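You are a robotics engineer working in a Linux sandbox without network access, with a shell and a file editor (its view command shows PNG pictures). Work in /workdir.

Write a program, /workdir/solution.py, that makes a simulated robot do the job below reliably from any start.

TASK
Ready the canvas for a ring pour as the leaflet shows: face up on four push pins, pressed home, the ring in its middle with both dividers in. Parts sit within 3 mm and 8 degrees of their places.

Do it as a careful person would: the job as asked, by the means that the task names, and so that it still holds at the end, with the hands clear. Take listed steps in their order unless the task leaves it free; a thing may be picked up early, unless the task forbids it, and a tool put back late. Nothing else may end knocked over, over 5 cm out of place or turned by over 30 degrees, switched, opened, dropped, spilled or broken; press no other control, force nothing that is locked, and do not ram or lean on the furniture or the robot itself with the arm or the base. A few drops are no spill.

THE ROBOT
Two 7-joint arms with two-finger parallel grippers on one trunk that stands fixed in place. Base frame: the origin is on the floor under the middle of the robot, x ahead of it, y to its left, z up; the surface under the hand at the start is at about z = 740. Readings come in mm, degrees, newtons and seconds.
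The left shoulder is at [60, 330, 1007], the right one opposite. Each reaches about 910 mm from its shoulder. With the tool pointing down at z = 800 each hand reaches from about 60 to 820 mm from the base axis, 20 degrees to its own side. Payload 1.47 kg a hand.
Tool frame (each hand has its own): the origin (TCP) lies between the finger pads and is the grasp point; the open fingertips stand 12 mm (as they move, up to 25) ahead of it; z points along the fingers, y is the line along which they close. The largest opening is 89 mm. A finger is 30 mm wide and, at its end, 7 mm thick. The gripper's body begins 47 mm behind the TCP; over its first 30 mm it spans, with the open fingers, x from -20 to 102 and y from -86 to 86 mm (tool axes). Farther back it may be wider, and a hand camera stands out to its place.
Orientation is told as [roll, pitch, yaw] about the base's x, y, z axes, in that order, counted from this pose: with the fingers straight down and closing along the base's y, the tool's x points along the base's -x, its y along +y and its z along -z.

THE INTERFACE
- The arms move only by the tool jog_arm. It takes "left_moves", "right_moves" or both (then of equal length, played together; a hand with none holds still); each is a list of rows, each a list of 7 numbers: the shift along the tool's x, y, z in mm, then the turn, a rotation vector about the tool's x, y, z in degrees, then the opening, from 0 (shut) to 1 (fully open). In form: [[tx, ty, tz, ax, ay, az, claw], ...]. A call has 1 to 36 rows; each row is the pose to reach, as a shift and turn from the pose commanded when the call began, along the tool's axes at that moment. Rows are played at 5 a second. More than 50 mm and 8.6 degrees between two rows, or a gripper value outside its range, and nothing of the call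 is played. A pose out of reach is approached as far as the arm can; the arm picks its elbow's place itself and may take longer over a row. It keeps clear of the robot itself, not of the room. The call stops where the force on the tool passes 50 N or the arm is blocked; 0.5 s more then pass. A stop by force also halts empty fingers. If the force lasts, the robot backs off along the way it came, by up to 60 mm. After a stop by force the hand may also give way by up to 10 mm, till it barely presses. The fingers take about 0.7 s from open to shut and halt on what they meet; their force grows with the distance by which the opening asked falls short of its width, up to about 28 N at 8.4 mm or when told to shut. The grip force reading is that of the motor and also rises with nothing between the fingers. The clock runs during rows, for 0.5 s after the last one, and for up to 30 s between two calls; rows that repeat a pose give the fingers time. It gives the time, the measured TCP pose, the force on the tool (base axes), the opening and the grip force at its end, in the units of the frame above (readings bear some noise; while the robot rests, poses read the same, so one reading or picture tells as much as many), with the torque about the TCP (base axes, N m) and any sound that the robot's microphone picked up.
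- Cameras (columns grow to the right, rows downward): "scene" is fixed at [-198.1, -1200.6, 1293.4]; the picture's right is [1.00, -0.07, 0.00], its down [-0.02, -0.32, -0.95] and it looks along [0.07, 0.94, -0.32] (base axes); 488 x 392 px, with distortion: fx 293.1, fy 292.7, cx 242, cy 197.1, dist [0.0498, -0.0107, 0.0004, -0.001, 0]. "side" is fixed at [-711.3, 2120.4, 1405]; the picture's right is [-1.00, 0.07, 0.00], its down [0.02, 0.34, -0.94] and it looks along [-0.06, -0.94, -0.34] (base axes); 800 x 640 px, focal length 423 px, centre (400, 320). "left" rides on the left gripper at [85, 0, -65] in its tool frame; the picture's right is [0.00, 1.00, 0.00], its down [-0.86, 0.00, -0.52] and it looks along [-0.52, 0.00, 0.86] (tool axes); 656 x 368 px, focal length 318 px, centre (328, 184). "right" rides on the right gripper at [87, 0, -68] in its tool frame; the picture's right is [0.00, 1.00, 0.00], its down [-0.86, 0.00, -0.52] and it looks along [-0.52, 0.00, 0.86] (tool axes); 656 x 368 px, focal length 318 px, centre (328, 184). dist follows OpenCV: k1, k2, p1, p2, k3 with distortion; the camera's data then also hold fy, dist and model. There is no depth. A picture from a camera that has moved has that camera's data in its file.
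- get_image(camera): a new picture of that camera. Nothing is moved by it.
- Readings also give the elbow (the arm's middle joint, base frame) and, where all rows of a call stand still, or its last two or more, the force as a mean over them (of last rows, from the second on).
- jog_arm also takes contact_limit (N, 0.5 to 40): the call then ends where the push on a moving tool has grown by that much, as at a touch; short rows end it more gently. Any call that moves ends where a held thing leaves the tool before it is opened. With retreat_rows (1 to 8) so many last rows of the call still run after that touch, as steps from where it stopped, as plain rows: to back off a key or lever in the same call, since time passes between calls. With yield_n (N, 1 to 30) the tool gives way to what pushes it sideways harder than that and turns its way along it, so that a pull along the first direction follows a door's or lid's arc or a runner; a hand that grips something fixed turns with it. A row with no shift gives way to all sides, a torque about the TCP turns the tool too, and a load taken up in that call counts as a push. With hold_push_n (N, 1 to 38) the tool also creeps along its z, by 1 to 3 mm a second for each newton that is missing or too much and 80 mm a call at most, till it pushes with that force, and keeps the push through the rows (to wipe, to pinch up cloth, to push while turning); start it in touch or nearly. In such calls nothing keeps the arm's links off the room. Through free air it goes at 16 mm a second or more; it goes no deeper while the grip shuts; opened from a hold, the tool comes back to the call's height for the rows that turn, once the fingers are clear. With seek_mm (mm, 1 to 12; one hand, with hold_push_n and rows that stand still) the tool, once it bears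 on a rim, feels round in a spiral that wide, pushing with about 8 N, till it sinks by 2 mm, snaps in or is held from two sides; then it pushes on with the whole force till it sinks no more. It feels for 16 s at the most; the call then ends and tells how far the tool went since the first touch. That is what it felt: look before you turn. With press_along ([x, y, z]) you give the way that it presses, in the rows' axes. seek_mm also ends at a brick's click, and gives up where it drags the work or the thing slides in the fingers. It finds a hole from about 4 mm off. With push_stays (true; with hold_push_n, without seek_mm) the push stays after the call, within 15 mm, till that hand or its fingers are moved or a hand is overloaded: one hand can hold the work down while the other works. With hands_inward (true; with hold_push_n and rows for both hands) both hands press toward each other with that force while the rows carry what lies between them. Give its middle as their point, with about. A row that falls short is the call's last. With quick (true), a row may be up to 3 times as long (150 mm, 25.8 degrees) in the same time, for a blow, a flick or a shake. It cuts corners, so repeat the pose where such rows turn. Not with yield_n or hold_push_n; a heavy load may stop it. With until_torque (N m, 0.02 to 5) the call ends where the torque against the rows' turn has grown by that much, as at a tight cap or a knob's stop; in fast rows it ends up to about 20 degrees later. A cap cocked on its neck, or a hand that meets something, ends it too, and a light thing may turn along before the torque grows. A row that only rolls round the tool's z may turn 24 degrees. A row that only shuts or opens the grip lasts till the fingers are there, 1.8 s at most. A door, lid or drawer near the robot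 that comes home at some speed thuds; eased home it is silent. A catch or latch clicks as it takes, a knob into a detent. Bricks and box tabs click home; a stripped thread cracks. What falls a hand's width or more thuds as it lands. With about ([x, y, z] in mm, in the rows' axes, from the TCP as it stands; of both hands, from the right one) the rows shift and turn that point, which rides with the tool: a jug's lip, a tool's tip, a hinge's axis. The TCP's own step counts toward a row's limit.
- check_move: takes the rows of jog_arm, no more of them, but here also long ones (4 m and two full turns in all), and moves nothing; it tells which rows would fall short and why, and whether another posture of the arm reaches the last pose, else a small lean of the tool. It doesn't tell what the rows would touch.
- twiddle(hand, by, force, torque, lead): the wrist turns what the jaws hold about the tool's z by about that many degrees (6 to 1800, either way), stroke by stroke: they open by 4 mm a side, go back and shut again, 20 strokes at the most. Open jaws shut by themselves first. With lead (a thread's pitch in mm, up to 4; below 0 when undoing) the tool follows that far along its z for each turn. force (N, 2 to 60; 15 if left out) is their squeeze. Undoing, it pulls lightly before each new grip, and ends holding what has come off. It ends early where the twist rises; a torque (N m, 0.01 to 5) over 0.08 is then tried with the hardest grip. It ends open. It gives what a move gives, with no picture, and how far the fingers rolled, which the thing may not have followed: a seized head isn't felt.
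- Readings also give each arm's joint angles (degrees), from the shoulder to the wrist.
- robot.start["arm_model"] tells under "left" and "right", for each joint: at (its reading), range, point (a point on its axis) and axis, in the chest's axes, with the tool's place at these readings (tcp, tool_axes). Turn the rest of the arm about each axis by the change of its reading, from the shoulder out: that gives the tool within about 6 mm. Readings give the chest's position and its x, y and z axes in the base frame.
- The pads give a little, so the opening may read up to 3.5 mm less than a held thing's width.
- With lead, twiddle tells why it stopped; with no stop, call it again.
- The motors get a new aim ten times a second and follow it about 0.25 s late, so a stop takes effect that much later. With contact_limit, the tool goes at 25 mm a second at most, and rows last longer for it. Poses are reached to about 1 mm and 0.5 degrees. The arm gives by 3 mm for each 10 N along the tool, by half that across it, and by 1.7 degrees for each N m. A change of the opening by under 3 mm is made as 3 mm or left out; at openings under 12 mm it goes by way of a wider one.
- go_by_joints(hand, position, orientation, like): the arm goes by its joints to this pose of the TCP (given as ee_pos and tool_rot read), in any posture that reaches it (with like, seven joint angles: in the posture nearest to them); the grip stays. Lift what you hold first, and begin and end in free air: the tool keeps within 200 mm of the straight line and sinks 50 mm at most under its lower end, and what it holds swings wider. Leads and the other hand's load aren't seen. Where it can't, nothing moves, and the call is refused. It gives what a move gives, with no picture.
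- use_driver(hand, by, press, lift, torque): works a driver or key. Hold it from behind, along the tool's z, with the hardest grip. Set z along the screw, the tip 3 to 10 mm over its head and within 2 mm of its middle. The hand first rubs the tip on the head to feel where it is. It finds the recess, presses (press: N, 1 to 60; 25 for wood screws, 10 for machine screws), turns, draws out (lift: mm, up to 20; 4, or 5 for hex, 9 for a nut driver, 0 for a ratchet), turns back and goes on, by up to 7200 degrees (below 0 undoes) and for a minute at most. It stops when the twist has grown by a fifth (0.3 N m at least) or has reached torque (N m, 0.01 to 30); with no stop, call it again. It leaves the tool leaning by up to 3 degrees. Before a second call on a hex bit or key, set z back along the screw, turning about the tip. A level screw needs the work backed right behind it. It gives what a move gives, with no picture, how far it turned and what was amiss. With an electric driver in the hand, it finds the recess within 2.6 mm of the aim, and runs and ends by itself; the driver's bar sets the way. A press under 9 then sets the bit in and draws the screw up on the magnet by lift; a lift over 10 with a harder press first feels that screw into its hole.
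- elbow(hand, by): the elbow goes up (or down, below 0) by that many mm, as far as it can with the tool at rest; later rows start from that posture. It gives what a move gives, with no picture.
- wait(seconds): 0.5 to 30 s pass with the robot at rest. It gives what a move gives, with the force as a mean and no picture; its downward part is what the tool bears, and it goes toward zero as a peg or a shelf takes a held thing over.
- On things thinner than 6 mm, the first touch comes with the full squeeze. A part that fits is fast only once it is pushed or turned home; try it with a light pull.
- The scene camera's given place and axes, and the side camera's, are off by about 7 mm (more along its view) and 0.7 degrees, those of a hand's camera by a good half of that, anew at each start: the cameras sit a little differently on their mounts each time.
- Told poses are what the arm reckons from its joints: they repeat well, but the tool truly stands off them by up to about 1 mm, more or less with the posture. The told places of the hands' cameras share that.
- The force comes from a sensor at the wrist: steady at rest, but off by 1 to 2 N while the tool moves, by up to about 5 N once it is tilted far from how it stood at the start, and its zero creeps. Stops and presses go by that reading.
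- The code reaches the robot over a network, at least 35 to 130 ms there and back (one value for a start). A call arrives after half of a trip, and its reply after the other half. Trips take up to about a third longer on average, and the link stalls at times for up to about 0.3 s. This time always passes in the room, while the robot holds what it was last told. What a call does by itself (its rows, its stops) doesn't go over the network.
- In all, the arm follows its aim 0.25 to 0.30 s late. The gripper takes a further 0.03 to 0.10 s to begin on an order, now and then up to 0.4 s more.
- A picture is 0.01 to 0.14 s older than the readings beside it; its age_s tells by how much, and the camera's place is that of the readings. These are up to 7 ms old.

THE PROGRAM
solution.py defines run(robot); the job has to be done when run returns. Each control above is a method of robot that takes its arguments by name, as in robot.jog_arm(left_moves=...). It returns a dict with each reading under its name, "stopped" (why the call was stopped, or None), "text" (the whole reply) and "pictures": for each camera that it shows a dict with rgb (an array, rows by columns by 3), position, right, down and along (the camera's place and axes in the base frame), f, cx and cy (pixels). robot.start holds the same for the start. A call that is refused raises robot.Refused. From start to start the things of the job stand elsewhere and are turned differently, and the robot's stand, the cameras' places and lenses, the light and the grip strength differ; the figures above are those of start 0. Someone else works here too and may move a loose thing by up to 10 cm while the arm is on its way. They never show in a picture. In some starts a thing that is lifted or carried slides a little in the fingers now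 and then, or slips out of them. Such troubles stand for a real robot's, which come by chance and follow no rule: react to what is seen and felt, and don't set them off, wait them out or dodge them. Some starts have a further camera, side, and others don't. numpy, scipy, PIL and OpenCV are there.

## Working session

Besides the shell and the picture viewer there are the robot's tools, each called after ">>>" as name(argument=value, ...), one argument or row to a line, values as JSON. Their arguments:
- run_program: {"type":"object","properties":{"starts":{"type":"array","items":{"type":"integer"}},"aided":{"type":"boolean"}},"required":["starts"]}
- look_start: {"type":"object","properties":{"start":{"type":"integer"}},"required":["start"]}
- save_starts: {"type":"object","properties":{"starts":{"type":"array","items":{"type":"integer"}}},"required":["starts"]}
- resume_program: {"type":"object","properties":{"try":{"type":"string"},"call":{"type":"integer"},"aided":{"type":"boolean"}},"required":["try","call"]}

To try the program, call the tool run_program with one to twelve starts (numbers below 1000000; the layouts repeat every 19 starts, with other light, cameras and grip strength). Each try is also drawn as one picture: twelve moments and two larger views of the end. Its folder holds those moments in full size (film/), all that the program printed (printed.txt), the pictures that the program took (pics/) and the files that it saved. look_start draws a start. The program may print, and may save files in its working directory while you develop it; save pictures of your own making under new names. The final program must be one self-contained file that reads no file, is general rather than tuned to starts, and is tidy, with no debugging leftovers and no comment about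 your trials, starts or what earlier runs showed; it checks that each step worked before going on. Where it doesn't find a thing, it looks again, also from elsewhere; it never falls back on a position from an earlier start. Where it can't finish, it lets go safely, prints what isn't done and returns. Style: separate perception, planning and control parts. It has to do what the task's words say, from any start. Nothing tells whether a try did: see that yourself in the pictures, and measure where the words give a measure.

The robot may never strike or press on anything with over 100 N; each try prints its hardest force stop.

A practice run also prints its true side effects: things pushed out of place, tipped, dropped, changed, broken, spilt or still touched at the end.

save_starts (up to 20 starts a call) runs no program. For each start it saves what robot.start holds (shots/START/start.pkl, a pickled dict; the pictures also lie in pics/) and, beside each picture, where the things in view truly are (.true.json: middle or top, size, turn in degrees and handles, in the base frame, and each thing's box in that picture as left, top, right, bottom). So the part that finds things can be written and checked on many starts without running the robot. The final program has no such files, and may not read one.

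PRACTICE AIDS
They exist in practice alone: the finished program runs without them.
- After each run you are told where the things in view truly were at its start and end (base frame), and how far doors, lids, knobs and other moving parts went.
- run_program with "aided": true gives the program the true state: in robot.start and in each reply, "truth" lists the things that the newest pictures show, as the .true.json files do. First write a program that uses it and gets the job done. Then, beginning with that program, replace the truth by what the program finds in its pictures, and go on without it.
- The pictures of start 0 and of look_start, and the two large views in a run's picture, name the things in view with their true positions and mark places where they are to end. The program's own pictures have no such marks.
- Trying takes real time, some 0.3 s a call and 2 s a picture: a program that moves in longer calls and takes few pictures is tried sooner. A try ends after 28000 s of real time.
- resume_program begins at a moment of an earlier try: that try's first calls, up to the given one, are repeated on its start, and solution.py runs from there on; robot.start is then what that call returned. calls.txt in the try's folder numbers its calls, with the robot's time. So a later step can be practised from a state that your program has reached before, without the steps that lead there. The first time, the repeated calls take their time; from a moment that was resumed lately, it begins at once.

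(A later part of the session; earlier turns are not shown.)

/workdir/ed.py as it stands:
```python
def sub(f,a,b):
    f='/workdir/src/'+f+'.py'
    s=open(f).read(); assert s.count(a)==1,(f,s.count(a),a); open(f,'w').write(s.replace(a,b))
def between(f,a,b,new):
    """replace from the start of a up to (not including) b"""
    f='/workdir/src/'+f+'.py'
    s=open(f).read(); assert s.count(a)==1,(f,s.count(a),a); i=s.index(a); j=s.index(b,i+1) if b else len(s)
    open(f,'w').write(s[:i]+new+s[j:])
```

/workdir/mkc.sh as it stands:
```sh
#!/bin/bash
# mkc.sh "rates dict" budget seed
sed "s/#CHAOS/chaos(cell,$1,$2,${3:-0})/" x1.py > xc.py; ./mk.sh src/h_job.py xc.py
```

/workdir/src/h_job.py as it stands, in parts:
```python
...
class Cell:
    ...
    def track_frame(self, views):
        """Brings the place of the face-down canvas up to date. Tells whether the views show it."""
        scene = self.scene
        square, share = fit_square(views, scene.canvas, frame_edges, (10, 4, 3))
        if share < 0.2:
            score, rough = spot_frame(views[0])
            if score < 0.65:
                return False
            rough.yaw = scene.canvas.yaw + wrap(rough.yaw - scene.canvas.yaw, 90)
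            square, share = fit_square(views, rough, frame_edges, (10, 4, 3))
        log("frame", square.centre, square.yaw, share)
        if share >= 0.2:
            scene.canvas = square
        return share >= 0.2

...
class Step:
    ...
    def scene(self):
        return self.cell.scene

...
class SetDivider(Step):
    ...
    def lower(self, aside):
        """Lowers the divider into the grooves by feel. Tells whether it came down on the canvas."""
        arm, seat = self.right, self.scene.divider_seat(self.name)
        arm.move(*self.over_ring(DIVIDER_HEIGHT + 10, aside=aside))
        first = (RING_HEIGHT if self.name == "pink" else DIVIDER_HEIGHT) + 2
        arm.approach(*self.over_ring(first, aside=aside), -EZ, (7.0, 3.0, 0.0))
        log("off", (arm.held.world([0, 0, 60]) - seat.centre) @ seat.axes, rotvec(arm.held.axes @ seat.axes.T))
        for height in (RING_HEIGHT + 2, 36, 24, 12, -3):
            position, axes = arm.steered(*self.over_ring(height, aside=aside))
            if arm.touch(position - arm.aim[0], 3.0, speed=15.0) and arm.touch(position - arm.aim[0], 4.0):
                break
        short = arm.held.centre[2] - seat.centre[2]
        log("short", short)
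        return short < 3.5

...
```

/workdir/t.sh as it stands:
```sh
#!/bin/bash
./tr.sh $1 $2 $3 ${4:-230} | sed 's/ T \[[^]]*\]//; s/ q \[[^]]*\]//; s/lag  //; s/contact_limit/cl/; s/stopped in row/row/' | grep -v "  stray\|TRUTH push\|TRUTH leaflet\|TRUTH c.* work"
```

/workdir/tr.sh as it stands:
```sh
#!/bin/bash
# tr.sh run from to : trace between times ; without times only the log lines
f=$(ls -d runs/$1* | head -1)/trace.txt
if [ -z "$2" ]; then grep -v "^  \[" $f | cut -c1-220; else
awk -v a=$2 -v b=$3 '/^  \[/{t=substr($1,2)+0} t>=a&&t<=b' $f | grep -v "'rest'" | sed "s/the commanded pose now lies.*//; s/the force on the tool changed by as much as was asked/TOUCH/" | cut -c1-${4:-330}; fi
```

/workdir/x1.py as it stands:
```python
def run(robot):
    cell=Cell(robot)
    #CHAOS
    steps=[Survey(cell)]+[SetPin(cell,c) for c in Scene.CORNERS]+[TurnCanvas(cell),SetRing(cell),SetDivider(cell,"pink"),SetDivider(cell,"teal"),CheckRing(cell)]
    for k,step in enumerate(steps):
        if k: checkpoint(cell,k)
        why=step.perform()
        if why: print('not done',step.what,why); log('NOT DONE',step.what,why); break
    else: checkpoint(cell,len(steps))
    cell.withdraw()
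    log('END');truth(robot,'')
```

>>> run_program(
  starts=[27,28,29,30,31,32,33,34,35,36,37,38],
  aided=true,
)

```text
start 27: the program ran to its end; ended at 978 s after 616 calls; force stops 0; side effects: none; picture: runs/022_start27/film.png
truly, at the start (base frame, mm): primed canvas middle [414.0, -71.0, 755.0], turned -90.0 degrees; pouring ring middle [303.0, -319.0, 769.0], turned 34.0 degrees; pink divider middle [454.0, -261.0, 776.0], turned 0.0 degrees; teal divider middle [454.0, -331.0, 776.0], turned 0.0 degrees; push pin middle [450.0, 275.0, 755.0], turned 11.0 degrees; canvas work board middle [392.0, -71.0, 751.0], turned -90.0 degrees; leaflet middle [719.0, -52.0, 873.0], turned -92.0 degrees
truly, at the end (base frame, mm): primed canvas middle [411.0, -80.0, 777.0], turned -90.0 degrees; pouring ring middle [412.0, -80.0, 809.0], turned 2.0 degrees; pink divider middle [412.0, -80.0, 818.0], turned -88.0 degrees; teal divider middle [412.0, -80.0, 818.0], turned 2.0 degrees; push pin middle [498.0, -166.0, 762.0], turned -8.0 degrees; push pin middle [326.0, -167.0, 762.0], turned 80.0 degrees; teal mailer left inner wall middle [385.0, -731.0, 741.0], turned to 0.0 degrees (shut 90.0, open 0.0); teal mailer left wall top middle [385.0, -765.0, 741.0], turned to 0.0 degrees (shut 90.0, open 0.0); teal mailer left outer wall middle [385.0, -800.0, 741.0], turned to -0.0 degrees (shut 90.0, open 0.0)
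truly, parts that move: teal mailer left inner wall turns from 90 (shut) to 0 (open) degrees: 0 at the start, 0 to 0 on the way, 0 at the end; teal mailer left outer wall turns from 90 (shut) to 0 (open) degrees: -0 at the start, -0 to -0 on the way, -0 at the end; teal mailer left wall top turns from 90 (shut) to 0 (open) degrees: 0 at the start, 0 to 0 on the way, 0 at the end

start 28: the program ran to its end; ended at 1057 s after 685 calls; force stops 0; side effects: none; picture: runs/022_start28/film.png
truly, at the start (base frame, mm): primed canvas middle [513.0, -3.0, 755.0], turned -90.0 degrees; pouring ring middle [535.0, -325.0, 769.0], turned -54.0 degrees; pink divider middle [554.0, -192.0, 776.0], turned 0.0 degrees; teal divider middle [554.0, -262.0, 776.0], turned 0.0 degrees; push pin middle [586.0, 188.0, 755.0], turned 61.0 degrees; push pin middle [554.0, 302.0, 755.0], turned -5.0 degrees; push pin middle [588.0, 150.0, 755.0], turned 35.0 degrees; push pin middle [402.0, 192.0, 755.0], turned 109.0 degrees; canvas work board middle [491.0, -3.0, 751.0], turned -90.0 degrees
truly, at the end (base frame, mm): primed canvas middle [521.0, 9.0, 777.0], turned -152.0 degrees; pouring ring middle [521.0, 9.0, 809.0], turned -62.0 degrees; pink divider middle [521.0, 9.0, 818.0], turned -62.0 degrees; teal divider middle [521.0, 10.0, 818.0], turned 28.0 degrees; push pin middle [484.0, -108.0, 762.0], turned -29.0 degrees; push pin middle [404.0, 45.0, 762.0], turned -166.0 degrees; push pin middle [557.0, 125.0, 762.0], turned 16.0 degrees; teal mailer left inner wall middle [485.0, -681.0, 741.0], turned to 0.0 degrees (shut 90.0, open 0.0); teal mailer left wall top middle [485.0, -715.0, 741.0], turned to 0.0 degrees (shut 90.0, open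 0.0)
truly, parts that move: teal mailer left inner wall turns from 90 (shut) to 0 (open) degrees: 0 at the start, 0 to 0 on the way, 0 at the end; teal mailer left wall top turns from 90 (shut) to 0 (open) degrees: 0 at the start, 0 to 0 on the way, 0 at the end; teal mailer left outer wall turns from 90 (shut) to 0 (open) degrees: -0 at the start, -0 to -0 on the way, -0 at the end; teal mailer left back ear turns from 90 (shut) to 0 (open) degrees: 0 at the start, 0 to 0 on the way, 0 at the end

start 29: the program ran to its end; ended at 856 s after 525 calls; force stops 0; side effects: none; picture: runs/022_start29/film.png
truly, at the start (base frame, mm): primed canvas middle [466.0, -101.0, 755.0], turned -90.0 degrees; pouring ring middle [415.0, -373.0, 769.0], turned -166.0 degrees; pink divider middle [507.0, -290.0, 776.0], turned 0.0 degrees; teal divider middle [507.0, -360.0, 776.0], turned 0.0 degrees; push pin middle [445.0, 35.0, 755.0], turned 158.0 degrees; push pin middle [538.0, 140.0, 755.0], turned -31.0 degrees; push pin middle [506.0, 78.0, 755.0], turned 176.0 degrees; push pin middle [303.0, 44.0, 755.0], turned 103.0 degrees; canvas work board middle [444.0, -101.0, 751.0], turned -90.0 degrees; leaflet middle [754.0, -173.0, 873.0], turned -97.0 degrees
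truly, at the end (base frame, mm): primed canvas middle [463.0, -109.0, 777.0], turned -90.0 degrees; pouring ring middle [464.0, -109.0, 809.0], turned -179.0 degrees; pink divider middle [464.0, -109.0, 817.0], turned -89.0 degrees; teal divider middle [464.0, -109.0, 817.0], turned 1.0 degrees; push pin middle [377.0, -195.0, 762.0], turned 80.0 degrees; push pin middle [377.0, -23.0, 762.0], turned 101.0 degrees; push pin middle [550.0, -194.0, 762.0], turned 55.0 degrees; push pin middle [549.0, -22.0, 762.0], turned 98.0 degrees; teal mailer left inner wall middle [435.0, -781.0, 741.0], turned to 0.0 degrees (shut 90.0, open 0.0); teal mailer left wall top middle [435.0, -815.0, 741.0], turned to 0.0 degrees (shut 90.0, open 0.0)
truly, parts that move: teal mailer left inner wall turns from 90 (shut) to 0 (open) degrees: 0 at the start, 0 to 0 on the way, 0 at the end; teal mailer left wall top turns from 90 (shut) to 0 (open) degrees: 0 at the start, 0 to 0 on the way, 0 at the end

start 30: the program ran to its end; ended at 879 s after 536 calls; force stops 0; side effects: none; picture: runs/022_start30/film.png
truly, at the start (base frame, mm): primed canvas middle [463.0, -163.0, 755.0], turned -90.0 degrees; pouring ring middle [324.0, -420.0, 769.0], turned 25.0 degrees; pink divider middle [502.0, -353.0, 776.0], turned 0.0 degrees; teal divider middle [502.0, -423.0, 776.0], turned 0.0 degrees; push pin middle [317.0, -36.0, 755.0], turned 137.0 degrees; push pin middle [401.0, -16.0, 755.0], turned 25.0 degrees; push pin middle [470.0, -16.0, 755.0], turned -38.0 degrees; push pin middle [506.0, 68.0, 755.0], turned 110.0 degrees; canvas work board middle [441.0, -163.0, 751.0], turned -90.0 degrees; leaflet middle [747.0, -178.0, 873.0], turned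 -87.0 degrees
truly, at the end (base frame, mm): primed canvas middle [459.0, -169.0, 777.0], turned -90.0 degrees; pouring ring middle [458.0, -169.0, 809.0], turned -1.0 degrees; pink divider middle [458.0, -169.0, 818.0], turned -91.0 degrees; teal divider middle [458.0, -169.0, 818.0], turned -1.0 degrees; push pin middle [373.0, -84.0, 762.0], turned 100.0 degrees; push pin middle [373.0, -256.0, 762.0], turned 83.0 degrees; push pin middle [545.0, -83.0, 763.0], turned 101.0 degrees; push pin middle [546.0, -255.0, 762.0], turned 82.0 degrees; teal mailer left inner wall middle [435.0, -781.0, 741.0], turned to 0.0 degrees (shut 90.0, open 0.0); teal mailer left wall top middle [435.0, -815.0, 741.0], turned to 0.0 degrees (shut 90.0, open 0.0); teal mailer left outer wall middle [435.0, -850.0, 741.0], turned to -0.0 degrees (shut 90.0, open 0.0); teal mailer left front ear middle [349.0, -860.0, 741.0], turned to -0.0 degrees (shut 90.0, open 0.0); teal mailer left back ear middle [522.0, -860.0, 741.0], turned to 0.0 degrees (shut 90.0, open 0.0)
truly, parts that move: teal mailer left inner wall turns from 90 (shut) to 0 (open) degrees: 0 at the start, 0 to 0 on the way, 0 at the end; teal mailer left wall top turns from 90 (shut) to 0 (open) degrees: 0 at the start, 0 to 0 on the way, 0 at the end; teal mailer left outer wall turns from 90 (shut) to 0 (open) degrees: -0 at the start, -0 to -0 on the way, -0 at the end; teal mailer left front ear turns from 90 (shut) to 0 (open) degrees: -0 at the start, -0 to -0 on the way, -0 at the end; teal mailer left back ear turns from 90 (shut) to 0 (open) degrees: 0 at the start, 0 to 0 on the way, 0 at the end

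start 31: the program ran to its end; ended at 930 s after 599 calls; force stops 0; side effects: none; picture: runs/022_start31/film.png
truly, at the start (base frame, mm): primed canvas middle [422.0, -10.0, 755.0], turned -90.0 degrees; pouring ring middle [337.0, -295.0, 769.0], turned -119.0 degrees; pink divider middle [463.0, -200.0, 776.0], turned 0.0 degrees; teal divider middle [463.0, -270.0, 776.0], turned 0.0 degrees; push pin middle [335.0, 191.0, 755.0], turned -124.0 degrees; push pin middle [523.0, 259.0, 755.0], turned 113.0 degrees; push pin middle [480.0, 234.0, 755.0], turned -23.0 degrees; canvas work board middle [400.0, -10.0, 751.0], turned -90.0 degrees; leaflet middle [698.0, -84.0, 873.0], turned -94.0 degrees
truly, at the end (base frame, mm): primed canvas middle [411.0, -16.0, 778.0], turned -90.0 degrees; pouring ring middle [411.0, -15.0, 810.0], turned -94.0 degrees; pink divider middle [411.0, -15.0, 818.0], turned -94.0 degrees; teal divider middle [412.0, -14.0, 818.0], turned -4.0 degrees; push pin middle [497.0, -103.0, 762.0], turned 103.0 degrees; push pin middle [325.0, -102.0, 762.0], turned 78.0 degrees; teal mailer left inner wall middle [385.0, -681.0, 741.0], turned to 0.0 degrees (shut 90.0, open 0.0); teal mailer left wall top middle [385.0, -715.0, 741.0], turned to 0.0 degrees (shut 90.0, open 0.0); teal mailer left outer wall middle [385.0, -750.0, 741.0], turned to -0.0 degrees (shut 90.0, open 0.0)
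truly, parts that move: teal mailer left inner wall turns from 90 (shut) to 0 (open) degrees: 0 at the start, 0 to 0 on the way, 0 at the end; teal mailer left outer wall turns from 90 (shut) to 0 (open) degrees: -0 at the start, -0 to -0 on the way, -0 at the end; teal mailer left wall top turns from 90 (shut) to 0 (open) degrees: 0 at the start, 0 to 0 on the way, 0 at the end

start 32: the program ran to its end; ended at 870 s after 554 calls; force stops 0; side effects: none; picture: runs/022_start32/film.png
truly, at the start (base frame, mm): primed canvas middle [472.0, -60.0, 755.0], turned -90.0 degrees; pouring ring middle [542.0, -396.0, 769.0], turned -111.0 degrees; pink divider middle [513.0, -250.0, 776.0], turned 0.0 degrees; teal divider middle [513.0, -320.0, 776.0], turned 0.0 degrees; push pin middle [364.0, 83.0, 755.0], turned 141.0 degrees; push pin middle [447.0, 109.0, 755.0], turned 134.0 degrees; push pin middle [370.0, 267.0, 755.0], turned -27.0 degrees; push pin middle [511.0, 215.0, 755.0], turned 69.0 degrees; canvas work board middle [450.0, -60.0, 751.0], turned -90.0 degrees
truly, at the end (base frame, mm): primed canvas middle [480.0, -60.0, 777.0], turned -166.0 degrees; pouring ring middle [480.0, -60.0, 809.0], turned -77.0 degrees; pink divider middle [480.0, -60.0, 818.0], turned -77.0 degrees; teal divider middle [481.0, -60.0, 818.0], turned 13.0 degrees; push pin middle [543.0, 44.0, 762.0], turned -110.0 degrees; push pin middle [417.0, -165.0, 762.0], turned 4.0 degrees; teal mailer left inner wall middle [435.0, -731.0, 741.0], turned to 0.0 degrees (shut 90.0, open 0.0); teal mailer left wall top middle [435.0, -765.0, 741.0], turned to 0.0 degrees (shut 90.0, open 0.0); teal mailer left outer wall middle [435.0, -800.0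, 741.0], turned to -0.0 degrees (shut 90.0, open 0.0)
truly, parts that move: teal mailer left inner wall turns from 90 (shut) to 0 (open) degrees: 0 at the start, 0 to 0 on the way, 0 at the end; teal mailer left wall top turns from 90 (shut) to 0 (open) degrees: 0 at the start, 0 to 0 on the way, 0 at the end; teal mailer left outer wall turns from 90 (shut) to 0 (open) degrees: -0 at the start, -0 to -0 on the way, -0 at the end; teal mailer left back ear turns from 90 (shut) to 0 (open) degrees: 0 at the start, 0 to 0 on the way, 0 at the end; teal mailer left lid wing turns from 90 (shut) to 0 (open) degrees: 0 at the start, 0 to 0 on the way, 0 at the end

start 33: the program ran to its end; ended at 892 s after 544 calls; force stops 0; side effects: none; picture: runs/022_start33/film.png
truly, at the start (base frame, mm): primed canvas middle [468.0, -75.0, 755.0], turned -89.0 degrees; pouring ring middle [592.0, -327.0, 769.0], turned -177.0 degrees; pink divider middle [510.0, -264.0, 776.0], turned 1.0 degrees; teal divider middle [511.0, -334.0, 776.0], turned 1.0 degrees; push pin middle [320.0, 146.0, 755.0], turned 93.0 degrees; push pin middle [395.0, 196.0, 755.0], turned -18.0 degrees; push pin middle [354.0, 90.0, 755.0], turned -98.0 degrees; push pin middle [506.0, 145.0, 755.0], turned -63.0 degrees; canvas work board middle [446.0, -75.0, 751.0], turned -89.0 degrees; leaflet middle [773.0, -77.0, 873.0], turned -83.0 degrees
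truly, at the end (base frame, mm): primed canvas middle [461.0, -81.0, 778.0], turned -89.0 degrees; pouring ring middle [462.0, -81.0, 810.0], turned -176.0 degrees; pink divider middle [462.0, -81.0, 818.0], turned -86.0 degrees; teal divider middle [461.0, -82.0, 818.0], turned 4.0 degrees; push pin middle [546.0, 6.0, 762.0], turned 104.0 degrees; push pin middle [548.0, -166.0, 762.0], turned 104.0 degrees; push pin middle [374.0, 4.0, 762.0], turned 82.0 degrees; push pin middle [376.0, -168.0, 762.0], turned 108.0 degrees; teal mailer left inner wall middle [435.0, -731.0, 741.0], turned to 0.0 degrees (shut 90.0, open 0.0); teal mailer left wall top middle [435.0, -765.0, 741.0], turned to 0.0 degrees (shut 90.0, open 0.0); teal mailer left outer wall middle [435.0, -800.0, 741.0], turned to -0.0 degrees (shut 90.0, open 0.0); teal mailer left front ear middle [349.0, -810.0, 741.0], turned to -0.0 degrees (shut 90.0, open 0.0)
truly, parts that move: teal mailer left inner wall turns from 90 (shut) to 0 (open) degrees: 0 at the start, 0 to 0 on the way, 0 at the end; teal mailer left wall top turns from 90 (shut) to 0 (open) degrees: 0 at the start, 0 to 0 on the way, 0 at the end; teal mailer left outer wall turns from 90 (shut) to 0 (open) degrees: -0 at the start, -0 to -0 on the way, -0 at the end; teal mailer left front ear turns from 90 (shut) to 0 (open) degrees: -0 at the start, -0 to -0 on the way, -0 at the end

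start 34: the program ran to its end; ended at 1045 s after 681 calls; force stops 0; side effects: none; picture: runs/022_start34/film.png
truly, at the start (base frame, mm): primed canvas middle [461.0, 85.0, 755.0], turned -90.0 degrees; pouring ring middle [350.0, -194.0, 769.0], turned -120.0 degrees; pink divider middle [501.0, -105.0, 776.0], turned 0.0 degrees; teal divider middle [500.0, -175.0, 776.0], turned 0.0 degrees; push pin middle [338.0, 281.0, 755.0], turned -170.0 degrees; push pin middle [574.0, 308.0, 755.0], turned -48.0 degrees; push pin middle [337.0, 22.0, 755.0], turned 64.0 degrees; push pin middle [589.0, 231.0, 755.0], turned 74.0 degrees; canvas work board middle [439.0, 85.0, 751.0], turned -90.0 degrees; leaflet middle [763.0, 84.0, 873.0], turned -95.0 degrees
truly, at the end (base frame, mm): primed canvas middle [453.0, 78.0, 777.0], turned -90.0 degrees; pouring ring middle [454.0, 78.0, 809.0], turned -92.0 degrees; pink divider middle [455.0, 79.0, 818.0], turned -92.0 degrees; teal divider middle [455.0, 78.0, 818.0], turned -2.0 degrees; push pin middle [366.0, -7.0, 762.0], turned 77.0 degrees; teal mailer left inner wall middle [435.0, -581.0, 741.0], turned to 0.0 degrees (shut 90.0, open 0.0); teal mailer left wall top middle [435.0, -615.0, 741.0], turned to 0.0 degrees (shut 90.0, open 0.0); teal mailer left outer wall middle [435.0, -650.0, 741.0], turned to -0.0 degrees (shut 90.0, open 0.0); teal mailer left front ear middle [348.0, -660.0, 741.0], turned to -0.0 degrees (shut 90.0, open 0.0)
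truly, parts that move: teal mailer left inner wall turns from 90 (shut) to 0 (open) degrees: 0 at the start, 0 to 0 on the way, 0 at the end; teal mailer left wall top turns from 90 (shut) to 0 (open) degrees: 0 at the start, 0 to 0 on the way, 0 at the end; teal mailer left outer wall turns from 90 (shut) to 0 (open) degrees: -0 at the start, -0 to -0 on the way, -0 at the end; teal mailer left front ear turns from 90 (shut) to 0 (open) degrees: -0 at the start, -0 to -0 on the way, -0 at the end

start 35: the program ran to its end; ended at 831 s after 531 calls; force stops 0; side effects: none; picture: runs/022_start35/film.png
truly, at the start (base frame, mm): primed canvas middle [472.0, -60.0, 755.0], turned -90.0 degrees; pouring ring middle [438.0, -242.0, 769.0], turned 8.0 degrees; pink divider middle [513.0, -250.0, 776.0], turned 0.0 degrees; teal divider middle [513.0, -320.0, 776.0], turned 0.0 degrees; push pin middle [537.0, 67.0, 755.0], turned 14.0 degrees; push pin middle [321.0, 162.0, 755.0], turned -175.0 degrees; push pin middle [573.0, 93.0, 755.0], turned 25.0 degrees; push pin middle [334.0, 22.0, 755.0], turned -144.0 degrees; canvas work board middle [450.0, -60.0, 751.0], turned -90.0 degrees; leaflet middle [749.0, -147.0, 873.0], turned -95.0 degrees
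truly, at the end (base frame, mm): primed canvas middle [463.0, -50.0, 778.0], turned -91.0 degrees; pouring ring middle [463.0, -51.0, 810.0], turned -1.0 degrees; pink divider middle [463.0, -51.0, 818.0], turned -91.0 degrees; teal divider middle [464.0, -51.0, 818.0], turned 0.0 degrees; push pin middle [548.0, -138.0, 762.0], turned 111.0 degrees; push pin middle [379.0, 38.0, 762.0], turned 96.0 degrees; push pin middle [376.0, -135.0, 763.0], turned 78.0 degrees; push pin middle [551.0, 35.0, 762.0], turned 78.0 degrees; teal mailer left inner wall middle [435.0, -731.0, 741.0], turned to 0.0 degrees (shut 90.0, open 0.0); teal mailer left wall top middle [435.0, -765.0, 741.0], turned to 0.0 degrees (shut 90.0, open 0.0); teal mailer left outer wall middle [435.0, -800.0, 741.0], turned to -0.0 degrees (shut 90.0, open 0.0)
truly, parts that move: teal mailer left inner wall turns from 90 (shut) to 0 (open) degrees: 0 at the start, 0 to 0 on the way, 0 at the end; teal mailer left outer wall turns from 90 (shut) to 0 (open) degrees: -0 at the start, -0 to -0 on the way, -0 at the end; teal mailer left wall top turns from 90 (shut) to 0 (open) degrees: 0 at the start, 0 to 0 on the way, 0 at the end

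start 36: the program ran to its end; ended at 1116 s after 727 calls; force stops 0; side effects: none; picture: runs/022_start36/film.png
truly, at the start (base frame, mm): primed canvas middle [422.0, -10.0, 755.0], turned -90.0 degrees; pouring ring middle [369.0, -309.0, 769.0], turned -33.0 degrees; pink divider middle [463.0, -200.0, 776.0], turned 0.0 degrees; teal divider middle [463.0, -270.0, 776.0], turned 0.0 degrees; push pin middle [257.0, 181.0, 755.0], turned 105.0 degrees; push pin middle [329.0, 154.0, 755.0], turned -168.0 degrees; push pin middle [280.0, 41.0, 755.0], turned 129.0 degrees; push pin middle [337.0, 250.0, 755.0], turned 13.0 degrees; canvas work board middle [400.0, -10.0, 751.0], turned -90.0 degrees; leaflet middle [708.0, -21.0, 873.0], turned -86.0 degrees
truly, at the end (base frame, mm): primed canvas middle [411.0, -19.0, 778.0], turned -90.0 degrees; pouring ring middle [410.0, -19.0, 810.0], turned 0.0 degrees; pink divider middle [410.0, -19.0, 818.0], turned -90.0 degrees; teal divider middle [410.0, -18.0, 818.0], turned 0.0 degrees; push pin middle [497.0, -105.0, 762.0], turned -79.0 degrees; push pin middle [324.0, 67.0, 762.0], turned 102.0 degrees; push pin middle [325.0, -105.0, 762.0], turned 79.0 degrees; teal mailer left inner wall middle [385.0, -681.0, 741.0], turned to 0.0 degrees (shut 90.0, open 0.0); teal mailer left wall top middle [385.0, -715.0, 741.0], turned to 0.0 degrees (shut 90.0, open 0.0); teal mailer left outer wall middle [385.0, -750.0, 741.0], turned to -0.0 degrees (shut 90.0, open 0.0)
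truly, parts that move: teal mailer left inner wall turns from 90 (shut) to 0 (open) degrees: 0 at the start, 0 to 0 on the way, 0 at the end; teal mailer left outer wall turns from 90 (shut) to 0 (open) degrees: -0 at the start, -0 to -0 on the way, -0 at the end; teal mailer left wall top turns from 90 (shut) to 0 (open) degrees: 0 at the start, 0 to 0 on the way, 0 at the end

start 37: the program ran to its end; ended at 851 s after 537 calls; force stops 0; side effects: none; picture: runs/022_start37/film.png
truly, at the start (base frame, mm): primed canvas middle [472.0, 90.0, 755.0], turned -90.0 degrees; pouring ring middle [570.0, -240.0, 769.0], turned -54.0 degrees; pink divider middle [513.0, -100.0, 776.0], turned 0.0 degrees; teal divider middle [513.0, -170.0, 776.0], turned 0.0 degrees; push pin middle [533.0, 398.0, 755.0], turned 85.0 degrees; push pin middle [557.0, 272.0, 755.0], turned 12.0 degrees; push pin middle [570.0, 219.0, 755.0], turned 27.0 degrees; canvas work board middle [450.0, 90.0, 751.0], turned -90.0 degrees; leaflet middle [756.0, 174.0, 873.0], turned -93.0 degrees
truly, at the end (base frame, mm): primed canvas middle [460.0, 57.0, 777.0], turned -99.0 degrees; pouring ring middle [461.0, 56.0, 809.0], turned -101.0 degrees; pink divider middle [461.0, 57.0, 818.0], turned -101.0 degrees; teal divider middle [462.0, 56.0, 818.0], turned -10.0 degrees; push pin middle [388.0, 155.0, 762.0], turned 69.0 degrees; push pin middle [532.0, -41.0, 763.0], turned 93.0 degrees; push pin middle [362.0, -15.0, 762.0], turned 68.0 degrees; teal mailer left inner wall middle [435.0, -581.0, 741.0], turned to 0.0 degrees (shut 90.0, open 0.0); teal mailer left wall top middle [435.0, -615.0, 741.0], turned to 0.0 degrees (shut 90.0, open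 0.0); teal mailer left outer wall middle [435.0, -650.0, 741.0], turned to -0.0 degrees (shut 90.0, open 0.0)
truly, parts that move: teal mailer left inner wall turns from 90 (shut) to 0 (open) degrees: 0 at the start, 0 to 0 on the way, 0 at the end; teal mailer left wall top turns from 90 (shut) to 0 (open) degrees: 0 at the start, 0 to 0 on the way, 0 at the end; teal mailer left outer wall turns from 90 (shut) to 0 (open) degrees: -0 at the start, -0 to -0 on the way, -0 at the end; teal mailer left back ear turns from 90 (shut) to 0 (open) degrees: 0 at the start, 0 to 0 on the way, 0 at the end; teal mailer left lid wing turns from 90 (shut) to 0 (open) degrees: 0 at the start, 0 to 0 on the way, 0 at the end

start 38: the program ran to its end; ended at 864 s after 548 calls; force stops 0; side effects: none; picture: runs/022_start38/film.png
truly, at the start (base frame, mm): primed canvas middle [422.0, -10.0, 755.0], turned -90.0 degrees; pouring ring middle [287.0, -213.0, 769.0], turned 61.0 degrees; pink divider middle [463.0, -200.0, 776.0], turned 0.0 degrees; teal divider middle [463.0, -270.0, 776.0], turned 0.0 degrees; push pin middle [494.0, 264.0, 755.0], turned 45.0 degrees; push pin middle [483.0, 211.0, 755.0], turned -32.0 degrees; push pin middle [390.0, 345.0, 755.0], turned 27.0 degrees; canvas work board middle [400.0, -10.0, 751.0], turned -90.0 degrees; leaflet middle [697.0, 4.0, 873.0], turned -96.0 degrees
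truly, at the end (base frame, mm): primed canvas middle [413.0, -18.0, 778.0], turned -90.0 degrees; pouring ring middle [413.0, -17.0, 810.0], turned 90.0 degrees; pink divider middle [414.0, -17.0, 818.0], turned -90.0 degrees; teal divider middle [414.0, -18.0, 818.0], turned 0.0 degrees; push pin middle [499.0, -104.0, 762.0], turned 101.0 degrees; push pin middle [326.0, -103.0, 763.0], turned 77.0 degrees; teal mailer left inner wall middle [385.0, -681.0, 741.0], turned to 0.0 degrees (shut 90.0, open 0.0); teal mailer left wall top middle [385.0, -715.0, 741.0], turned to 0.0 degrees (shut 90.0, open 0.0); teal mailer left outer wall middle [385.0, -750.0, 741.0], turned to -0.0 degrees (shut 90.0, open 0.0)
truly, parts that move: teal mailer left inner wall turns from 90 (shut) to 0 (open) degrees: 0 at the start, 0 to 0 on the way, 0 at the end; teal mailer left wall top turns from 90 (shut) to 0 (open) degrees: 0 at the start, 0 to 0 on the way, 0 at the end; teal mailer left outer wall turns from 90 (shut) to 0 (open) degrees: -0 at the start, -0 to -0 on the way, -0 at the end
```

```bash
cd /workdir; python sm.py 022 | cut -c1-400; grep -c BUG runs/022*/trace.txt | grep -v ":0"; grep -h "heard:.*thud" runs/022*/trace.txt | wc -l
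```

```text
022_start27 978s ring 1.0 2 z 777 809 818 818 tilt 180 0 yaw 2 92 
    430 a pin has been moved | 516 left hand held has slipped out | 566 left hand held has slipped out
022_start28 1057s ring 0.0 0 z 777 809 818 818 tilt 180 0 yaw 90 0 
    147 pin has slid in fingers | 310 left hand held has slipped out | 352 left hand held has slipped out | 756 left hand held has slipped out
022_start29 856s ring 1.0 1 z 777 809 817 817 tilt 180 0 yaw 1 91 
022_start30 879s ring 1.0 -1 z 777 809 818 818 tilt 180 0 yaw 179 89 
    767 right hand held has slipped out
022_start31 930s ring 1.0 -4 z 778 810 818 818 tilt 180 0 yaw 176 86 
022_start32 870s ring 0.0 -1 z 777 809 818 818 tilt 180 0 yaw 89 179 
    132 a pin has been moved | 635 left hand held has slipped out
022_start33 892s ring 1.0 3 z 778 810 818 818 tilt 180 0 yaw 3 93 
022_start34 1045s ring 1.0 -2 z 777 809 818 818 tilt 180 0 yaw 178 88 
    563 right hand held has slipped out | 686 a finger came down on something | 939 right hand held has slipped out
022_start35 831s ring 1.0 0 z 778 810 818 818 tilt 180 0 yaw 0 91 
022_start36 1116s ring 1.0 0 z 778 810 818 818 tilt 180 0 yaw 0 90 
    186 canvas has been moved | 645 right hand held has slipped out | 870 right hand held has slipped out
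022_start37 851s ring 1.4 -2 z 777 809 818 818 tilt 180 0 yaw 178 89 
    238 a pin has been moved | 602 left hand held has slipped out
022_start38 864s ring 1.0 0 z 778 810 818 818 tilt 180 0 yaw 0 90 
2
```

View /workdir/runs/022_start28/film.png

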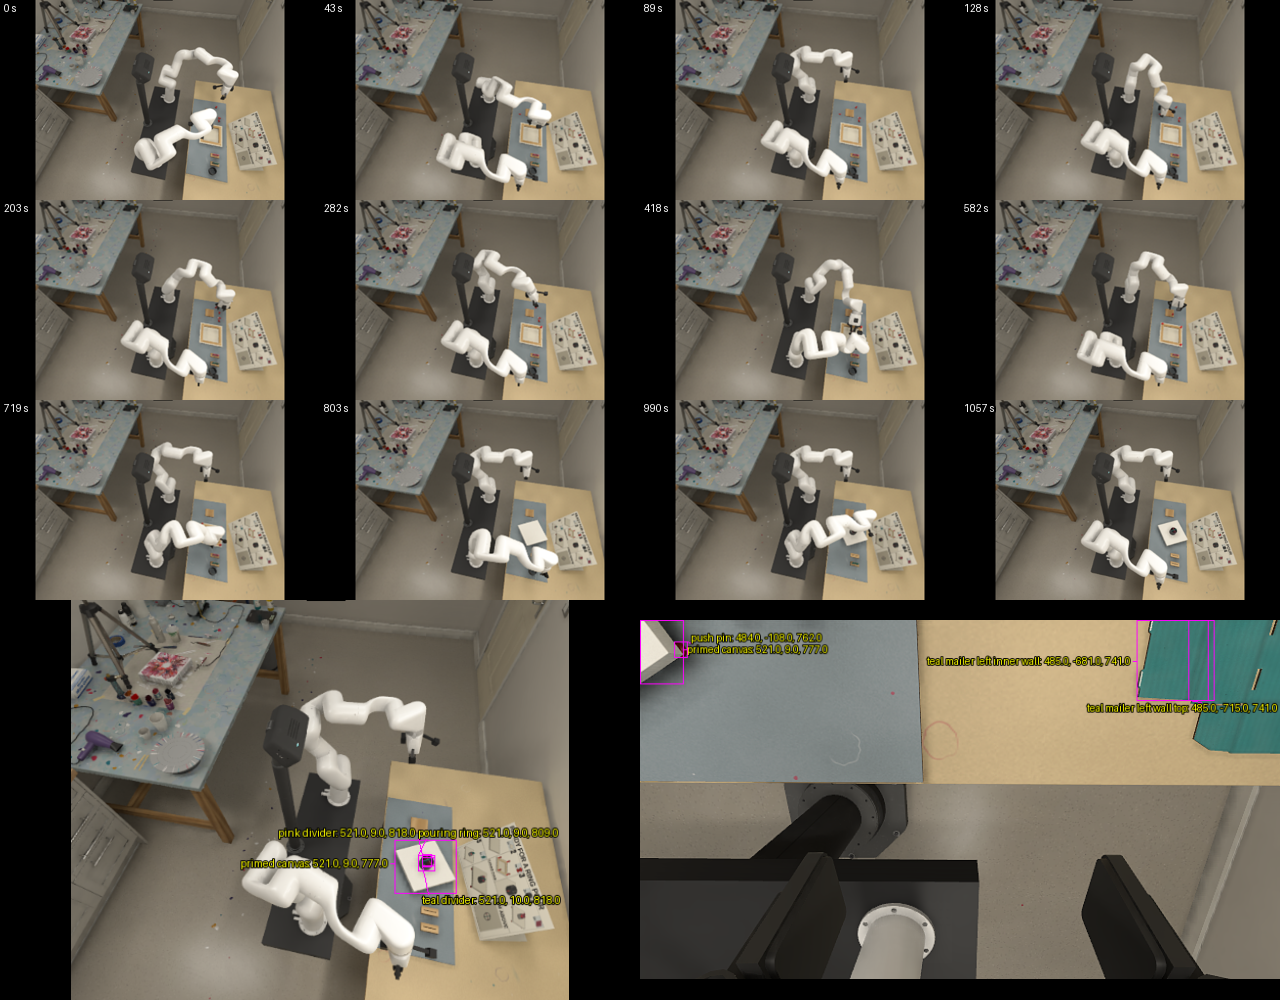

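```bash
cd /workdir && ./t.sh 022_start36 150 190 170 | grep -v TRUTH | tail -22; echo; ./t.sh 022_start34 676 690 170 | tail -14; grep "ring error" runs/022_start31/trace.txt; grep -H "heard:.*thud" runs/022*/trace.txt | cut -c1-140
```

```text
  [161.3] r n4  at [419.1, -39.9, 839.8] [-1.5, -58.5, 90.3] F [1.1, 0.2, -0.4] w 15.5 27.6 
  [162.9] l n4  at [420.3, 7.9, 823.3] [-0.2, -51.5, -89.9] F [0.8, 0.8, 1.4] w 35.5 0.1 
  [164.2] l n4  at [419.7, 46.6, 853.9] [-0.5, -51.1, -89.6] F [0.5, 0.7, 1.4] w 35.5 0.0 
  [165.2] l n2  at [421.1, 46.9, 878.3] [-0.4, -51.1, -89.6] F [0.5, 0.7, 1.4] w 35.5 0.0 
  [167.0] l n6  at [506.7, 167.4, 878.8] [-0.1, -38.1, -90.0] F [0.5, 0.5, 1.4] w 88.8 0.1 
  [167.8] l n1  at [506.9, 166.8, 864.6] [-0.1, -38.2, -90.0] F [0.6, 0.6, 1.3] w 88.8 0.0 
  [170.9] r n13  at [508.0, 74.5, 822.8] [0.3, 0.2, 89.7] F [-0.1, -0.2, -0.9] w 15.5 27.3 
frame [421.46  -9.92 764.  ] -0.14692777178691263 0.2013888888888889
held right [ 6.05 -0.26 32.06] [ 0.27 -0.01  0.96] change [ 6.22 -0.22 -2.08] [-0.18 15.2  -2.61] 0.64
  [174.7] r n4  at [507.6, 73.5, 818.8] [0.4, -15.5, 89.8] F [0.0, -0.2, -0.5] w 15.5 27.5 
  [175.4] r n1  at [508.0, 73.7, 814.6] [0.4, -15.4, 89.8] F [0.0, 0.0, -0.2] w 15.5 27.9 
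  [176.2] r n1  at [507.8, 74.6, 811.3] [0.3, -15.4, 90.4] F [0.4, -0.5, 0.0] w 15.5 27.8 
tip off [0.1  0.75 2.33]
  [177.2] r n2  at [508.3, 74.1, 810.5] [0.5, -15.4, 90.0] F [0.3, 0.5, 1.3] w 15.5 28.1 
  [178.1] r n2  at [507.8, 73.8, 810.5] [0.4, -15.6, 90.1] F [0.3, 0.2, 4.4] w 15.5 27.7 
  [179.1] r n2  at [507.9, 73.8, 810.4] [0.4, -15.6, 90.1] F [-0.8, -1.0, 7.5] w 15.5 27.7 
  [180.1] r n2  at [508.1, 74.3, 810.3] [0.3, -15.7, 90.1] F [-1.9, -1.2, 10.2] w 15.5 27.6 
pressed 10.2 -1.3464889010344905 False
  [181.8] r n6  at [508.5, 74.6, 810.4] [0.6, -15.5, 90.1] F [-1.2, 0.3, 3.2] w 15.5 27.3 
  [183.4] r n5  at [508.5, 74.0, 836.7] [0.5, -15.4, 90.0] F [0.1, 0.0, -0.4] w 15.5 0.0 
MISS the canvas has been moved
  [189.3] l n6  at [506.8, 166.8, 864.6] [-0.1, -38.1, -90.0] F [0.4, 0.5, 1.5] w 88.8 0.0 row 1

  [679.5] r n22  at [349.0, -195.0, 951.9] [-0.2, -0.1, -164.8] F [-0.1, -0.2, 0.1] w 88.8 0.2 
  [680.9] r n4  at [349.6, -195.5, 851.9] [-0.2, -0.2, -164.8] F [0.0, -0.7, 0.1] w 88.8 0.0 
last look 0.8711883425712585 [ 1.1  -0.28 -0.53]
  [683.0] r n2  at [349.8, -195.5, 835.3] [0.2, -0.2, -165.3] F [-0.1, -0.2, 0.4] w 73.9 0.1 
  [683.8] r n1  at [349.5, -195.2, 827.5] [-0.1, 0.5, -164.7] F [0.2, -0.2, 0.1] w 73.9 0.0 
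  [686.0] r n12 {'cl': 4.0} at [349.7, -194.6, 809.9] [0.0, 0.5, -164.8] F [-0.1, -0.4, 0.9] w 73.9 0.1 lag
MISS a finger came down on something
   TRUTH primed canvas [453.0, 78.0, 777.0] -90.0 180 [768.0, 786.0]
   TRUTH pouring ring [397.0, -213.0, 769.0] -127.0 0 [746.0, 792.0]
   TRUTH pink divider [501.0, -105.0, 776.0] 0.0 0 [746.0, 806.0]
   TRUTH teal divider [500.0, -175.0, 776.0] 0.0 0 [746.0, 806.0]
ring error [ -71.13 -279.76    5.95] -28.463840304089473
ring error [-0.02  2.   46.  ] -0.4402873758950605
ring error [-0.48  0.99 46.  ] 0.5493621258392523
ring error [-0.48  0.99 46.  ] 0.5493621258392523
ring error [-5.68 -0.02 46.  ] 2.811194531559906
ring error [-0.03  1.07 46.  ] -1.2205946591045063
ring error [ 0.03  1.48 46.  ] -3.7260099057481924
runs/022_start28/trace.txt:  [756.2] l n36  at [520.1, 4.0, 947.4] [-35.8, 0.3, -54.4] F [0.0, 0.9, -0.2] T [-0.16, 0.01, 0.04] w 0.0 22.7 q
runs/022_start32/trace.txt:  [634.9] l n36  at [460.3, -62.6, 963.1] [-27.3, -0.1, -70.1] F [0.8, 1.0, -0.3] T [-0.14, 0.13, 0.05] w 0.0 23.
```

```bash
cd /workdir && grep -h -B1 "^held right" runs/022*/trace.txt | grep "^frame" | awk '{printf "%.2f\n",$NF}' | sort -n | uniq -c | awk '{printf "%s:%s ",$2,$1}'; echo; grep -n "CHECKPOINT [78]" runs/022_start31/trace.txt; t=$(grep "CHECKPOINT 8" runs/022_start31/trace.txt | awk '{print int($3)}'); ./t.sh 022_start31 $((t-45)) $t 150 | grep -v "^shown\|^face" | head -40
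```

```text
0.20:1 0.24:1 0.26:3 0.28:1 0.31:1 0.35:2 0.36:2 0.38:4 0.39:1 0.40:3 0.41:2 0.43:1 0.45:2 0.47:4 0.48:4 0.49:3 0.51:2 0.52:3 0.53:2 0.54:1 0.55:2 0.56:3 0.59:1 
485:CHECKPOINT 7 712.3
561:CHECKPOINT 8 817.5
  [772.0] r n12  at [408.7, -16.4, 935.5] [-0.3, 0.0, 90.8] F [-0.7, -0.1, -0.2] w 2.4 25.0 lag 
  [776.2] r n18  at [409.5, -15.3, 933.0] [0.1, -0.1, -179.5] F [-0.6, 0.2, -0.3] w 2.4 24.9 lag
  [777.0] l n1  at [413.6, 95.6, 950.5] [-0.1, -38.0, -89.7] F [0.0, -0.2, -0.4] w 88.8 0.1 lag
  [777.8] l n1  at [413.6, 95.5, 950.6] [-0.1, -38.0, -89.7] F [-0.1, -0.1, -0.5] w 88.8 0.0 l
  [778.6] l n1  at [413.2, 95.4, 947.2] [-0.1, -38.0, -89.7] F [-0.3, -0.4, -0.2] w 88.8 0.1 la
held right [-0.9  -1.05 19.76] [0.01 0.01 1.  ] change [ 0.15 -0.15  5.2 ] [-0.79  0.21  1.02] 0.8
ring [407.09 -15.84 830.98] 0.7 0.5
  [785.2] r n18  at [404.5, -16.2, 938.5] [-0.7, 0.0, 92.6] F [-0.8, -0.2, -0.3] w 2.4 24.7 lag 
  [786.2] r n2  at [404.5, -16.7, 922.1] [-0.8, -0.6, 92.7] F [-0.4, 0.2, -0.1] w 2.4 24.1 
  [787.0] r n1  at [404.6, -16.6, 918.9] [-0.8, -0.6, 92.7] F [-0.6, 0.0, -0.1] w 2.4 24.4 
  [787.8] r n1  at [404.8, -16.1, 916.0] [-0.6, 0.1, 92.7] F [-0.7, -0.1, -0.4] w 2.4 24.8 lag 
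off [ 0.12  0.18 11.85] [-0.51  0.14  0.01]
  [788.6] r n1 {'cl': 3.0} at [405.3, -17.3, 916.1] [-0.6, 0.1, 92.6] F [-0.7, 0.0, -0.4] w 2.4 25.2 q [28, 2, 13, 
  [790.4] r n5 {'cl': 3.0} at [404.5, -16.3, 903.1] [-0.6, 0.0, 92.7] F [-1.0, 0.1, -0.3] w 2.4 24.9 q [29, 3, 13, 12
  [791.7] r n4 {'cl': 3.0} at [404.9, -16.7, 891.9] [-0.6, 0.1, 92.7] F [-0.7, -0.1, -0.2] w 2.4 24.8 q [29, 4, 13, 12
  [793.3] r n5 {'cl': 3.0} at [405.1, -17.2, 880.0] [-0.6, 0.1, 92.7] F [-0.9, 0.2, -0.5] w 2.4 25.2 q [29, 5, 13, 12
  [795.4] r n6 {'cl': 3.0} at [404.5, -17.2, 867.5] [-0.6, 0.1, 92.7] F [-0.8, -0.3, 0.6] w 2.4 25.1 q [29, 6, 13, 1
  [796.8] r n2 {'cl': 4.0} at [405.0, -16.9, 867.4] [-0.6, 0.1, 92.7] F [-0.7, -0.4, 0.1] w 2.4 24.9 q [29, 6, 13, 126
short -0.4537564431263945
  [798.3] r n4  at [405.0, -16.9, 867.5] [-0.6, 0.1, 92.7] F [-0.9, -0.5, 0.0] w 16.0 0.0 
  [799.7] r n4  at [404.1, -16.6, 907.4] [-0.6, 0.1, 92.7] F [-0.5, 0.0, -0.3] w 16.0 0.1 
  [800.5] l n1  at [413.4, 95.5, 950.7] [-0.1, -38.0, -89.7] F [0.1, -0.3, -0.3] w 88.8 0.0 
  [805.3] l n21  at [382.1, 421.5, 1061.4] [0.2, 9.7, -179.6] F [-0.1, -0.5, -0.2] w 88.8 0.1 
  [806.5] r n3  at [404.5, -16.2, 950.5] [-0.6, 0.0, 92.6] F [-0.8, 0.0, -0.2] w 16.0 0.0 
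  [810.9] r n19  at [370.9, -15.7, 955.0] [0.4, 31.0, -179.7] F [-0.3, -0.5, 0.1] w 88.8 0.2 l
  [815.1] r n12  at [430.9, -41.2, 936.9] [0.3, 0.2, 130.1] F [-0.6, 0.1, -0.4] w 88.8 0.1 
ring [405.72 -15.92 831.18] 0.85 2.5
```

```bash
cd /workdir && ./t.sh 022_start31 712 773 150 | grep -v "^shown\|^face" | tail -28
```

```text
  [732.1] r n3  at [460.8, -199.1, 856.3] [0.3, 0.0, 179.6] F [-0.6, 0.0, 0.0] w 21.6 0.0 
  [732.9] r n1  at [462.2, -199.4, 846.6] [0.3, 0.0, 179.5] F [-1.0, 0.3, 0.0] w 21.6 0.0 
  [733.7] r n1  at [461.5, -198.7, 838.2] [-0.3, 0.1, 179.5] F [-0.8, 0.0, -0.3] w 21.6 0.0 
  [735.5] r n6 {'cl': 4.0} at [462.5, -198.8, 820.1] [-0.3, 0.1, 179.6] F [-0.8, 0.2, -0.1] w 21.6 0.1 q [17, 5, 0,
  [737.3] r n4  at [462.3, -199.1, 820.3] [-0.3, 0.1, 179.6] F [-0.7, -0.2, -0.1] w 2.4 24.7 
  [738.7] r n4  at [462.6, -199.3, 840.6] [-0.4, 0.1, 179.6] F [-0.8, 0.1, -0.4] w 2.4 24.8 
carry 1 794.05 30.51915480675325
  [740.1] r n4  at [462.2, -198.2, 872.3] [-0.4, 0.1, 179.6] F [-0.7, 0.4, -0.7] w 2.4 24.7 lag 
  [742.5] r n9  at [427.9, -81.0, 871.6] [0.2, 0.0, -180.0] F [-1.1, -0.7, -0.2] w 2.4 24.7 
  [744.5] r n7  at [427.7, -80.5, 931.3] [0.5, 0.0, -179.9] F [-0.7, 0.1, -0.4] w 2.4 25.0 
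  [746.3] r n6  at [409.6, -14.6, 930.7] [0.5, 0.0, -179.9] F [-0.5, -0.4, -0.2] w 2.4 24.6 lag 
  [751.1] l n21  at [413.1, 95.3, 950.5] [-0.2, -38.0, -89.7] F [-0.4, -0.2, -0.8] w 88.8 0.2 
  [751.9] l n1  at [413.2, 95.6, 947.3] [-0.1, -38.0, -89.7] F [-0.3, -0.1, -0.2] w 88.8 0.1 l
held right [-1.05 -0.9  14.56] [ 0. -0.  1.] change [-0.54 -0.9   1.54] [0.04 0.19 1.16] 0.85
ring [410.53 -15.36 831.06] 0.69 0.0
  [758.5] r n18  at [408.0, -15.9, 932.7] [0.1, 0.3, 90.8] F [-0.8, 0.1, -0.3] w 2.4 25.1 
  [759.5] r n2  at [408.6, -16.7, 918.1] [-0.1, -0.5, 90.8] F [-0.5, 0.1, -0.1] w 2.4 23.8 lag 
  [760.3] r n1  at [408.7, -16.4, 913.5] [0.4, -0.2, 90.3] F [-0.5, -0.2, -0.5] w 2.4 24.1 
  [761.1] r n1  at [408.5, -16.2, 910.4] [-0.4, 0.0, 90.8] F [-0.6, -0.2, -0.1] w 2.4 25.0 lag 
off [ 0.22 -0.47 12.25] [-0.19 -0.44  0.14]
  [761.8] r n1 {'cl': 3.0} at [408.7, -16.1, 910.5] [-0.3, 0.0, 90.8] F [-0.5, 0.1, -0.1] w 2.4 24.7 q [30, 3, 12, 
  [763.2] r n4 {'cl': 3.0} at [408.6, -16.2, 899.0] [-0.3, 0.0, 90.8] F [-0.6, 0.1, -0.2] w 2.4 24.6 q [30, 4, 12, 
  [764.8] r n5 {'cl': 3.0} at [408.6, -16.2, 886.8] [-0.3, 0.0, 90.8] F [-0.7, 0.0, -0.2] w 2.4 25.2 q [30, 5, 12, 12
  [766.4] r n5 {'cl': 3.0} at [408.8, -16.2, 874.4] [-0.3, 0.0, 90.8] F [-0.6, 0.0, -0.3] w 2.4 24.4 q [30, 6, 12, 125
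  [767.8] r n5 {'cl': 3.0} at [408.3, -16.4, 867.1] [-0.4, 0.0, 90.8] F [-0.6, 0.3, 0.0] w 2.4 24.2 q [30, 7, 11, 1
  [769.1] r n4 {'cl': 4.0} at [408.8, -16.4, 867.1] [-0.3, 0.0, 90.8] F [-0.8, 0.4, 0.1] w 2.4 24.4 q [30, 7, 11, 1
short 4.4422757518932485
  [772.0] r n12  at [408.7, -16.4, 935.5] [-0.3, 0.0, 90.8] F [-0.7, -0.1, -0.2] w 2.4 25.0 lag 
```

```bash
cd /workdir && cat > e12.py <<'EOF'
from ed import *
sub('h_job','return short < 3.5','return short < 10.0')
sub('h_job','        if share < 0.2:\n','        if share < 0.12:\n')
sub('h_job','''        if share >= 0.2:
            scene.canvas = square
        return share >= 0.2''','''        if share >= 0.12:
            scene.canvas = square
        return share >= 0.12''')
EOF
python e12.py; ./mkc.sh "dict(Pin=1\/150,Body=1\/90,Ring=1\/30,pink=1\/35,teal=1\/35)" 2 1
```

```text
(no output)
```

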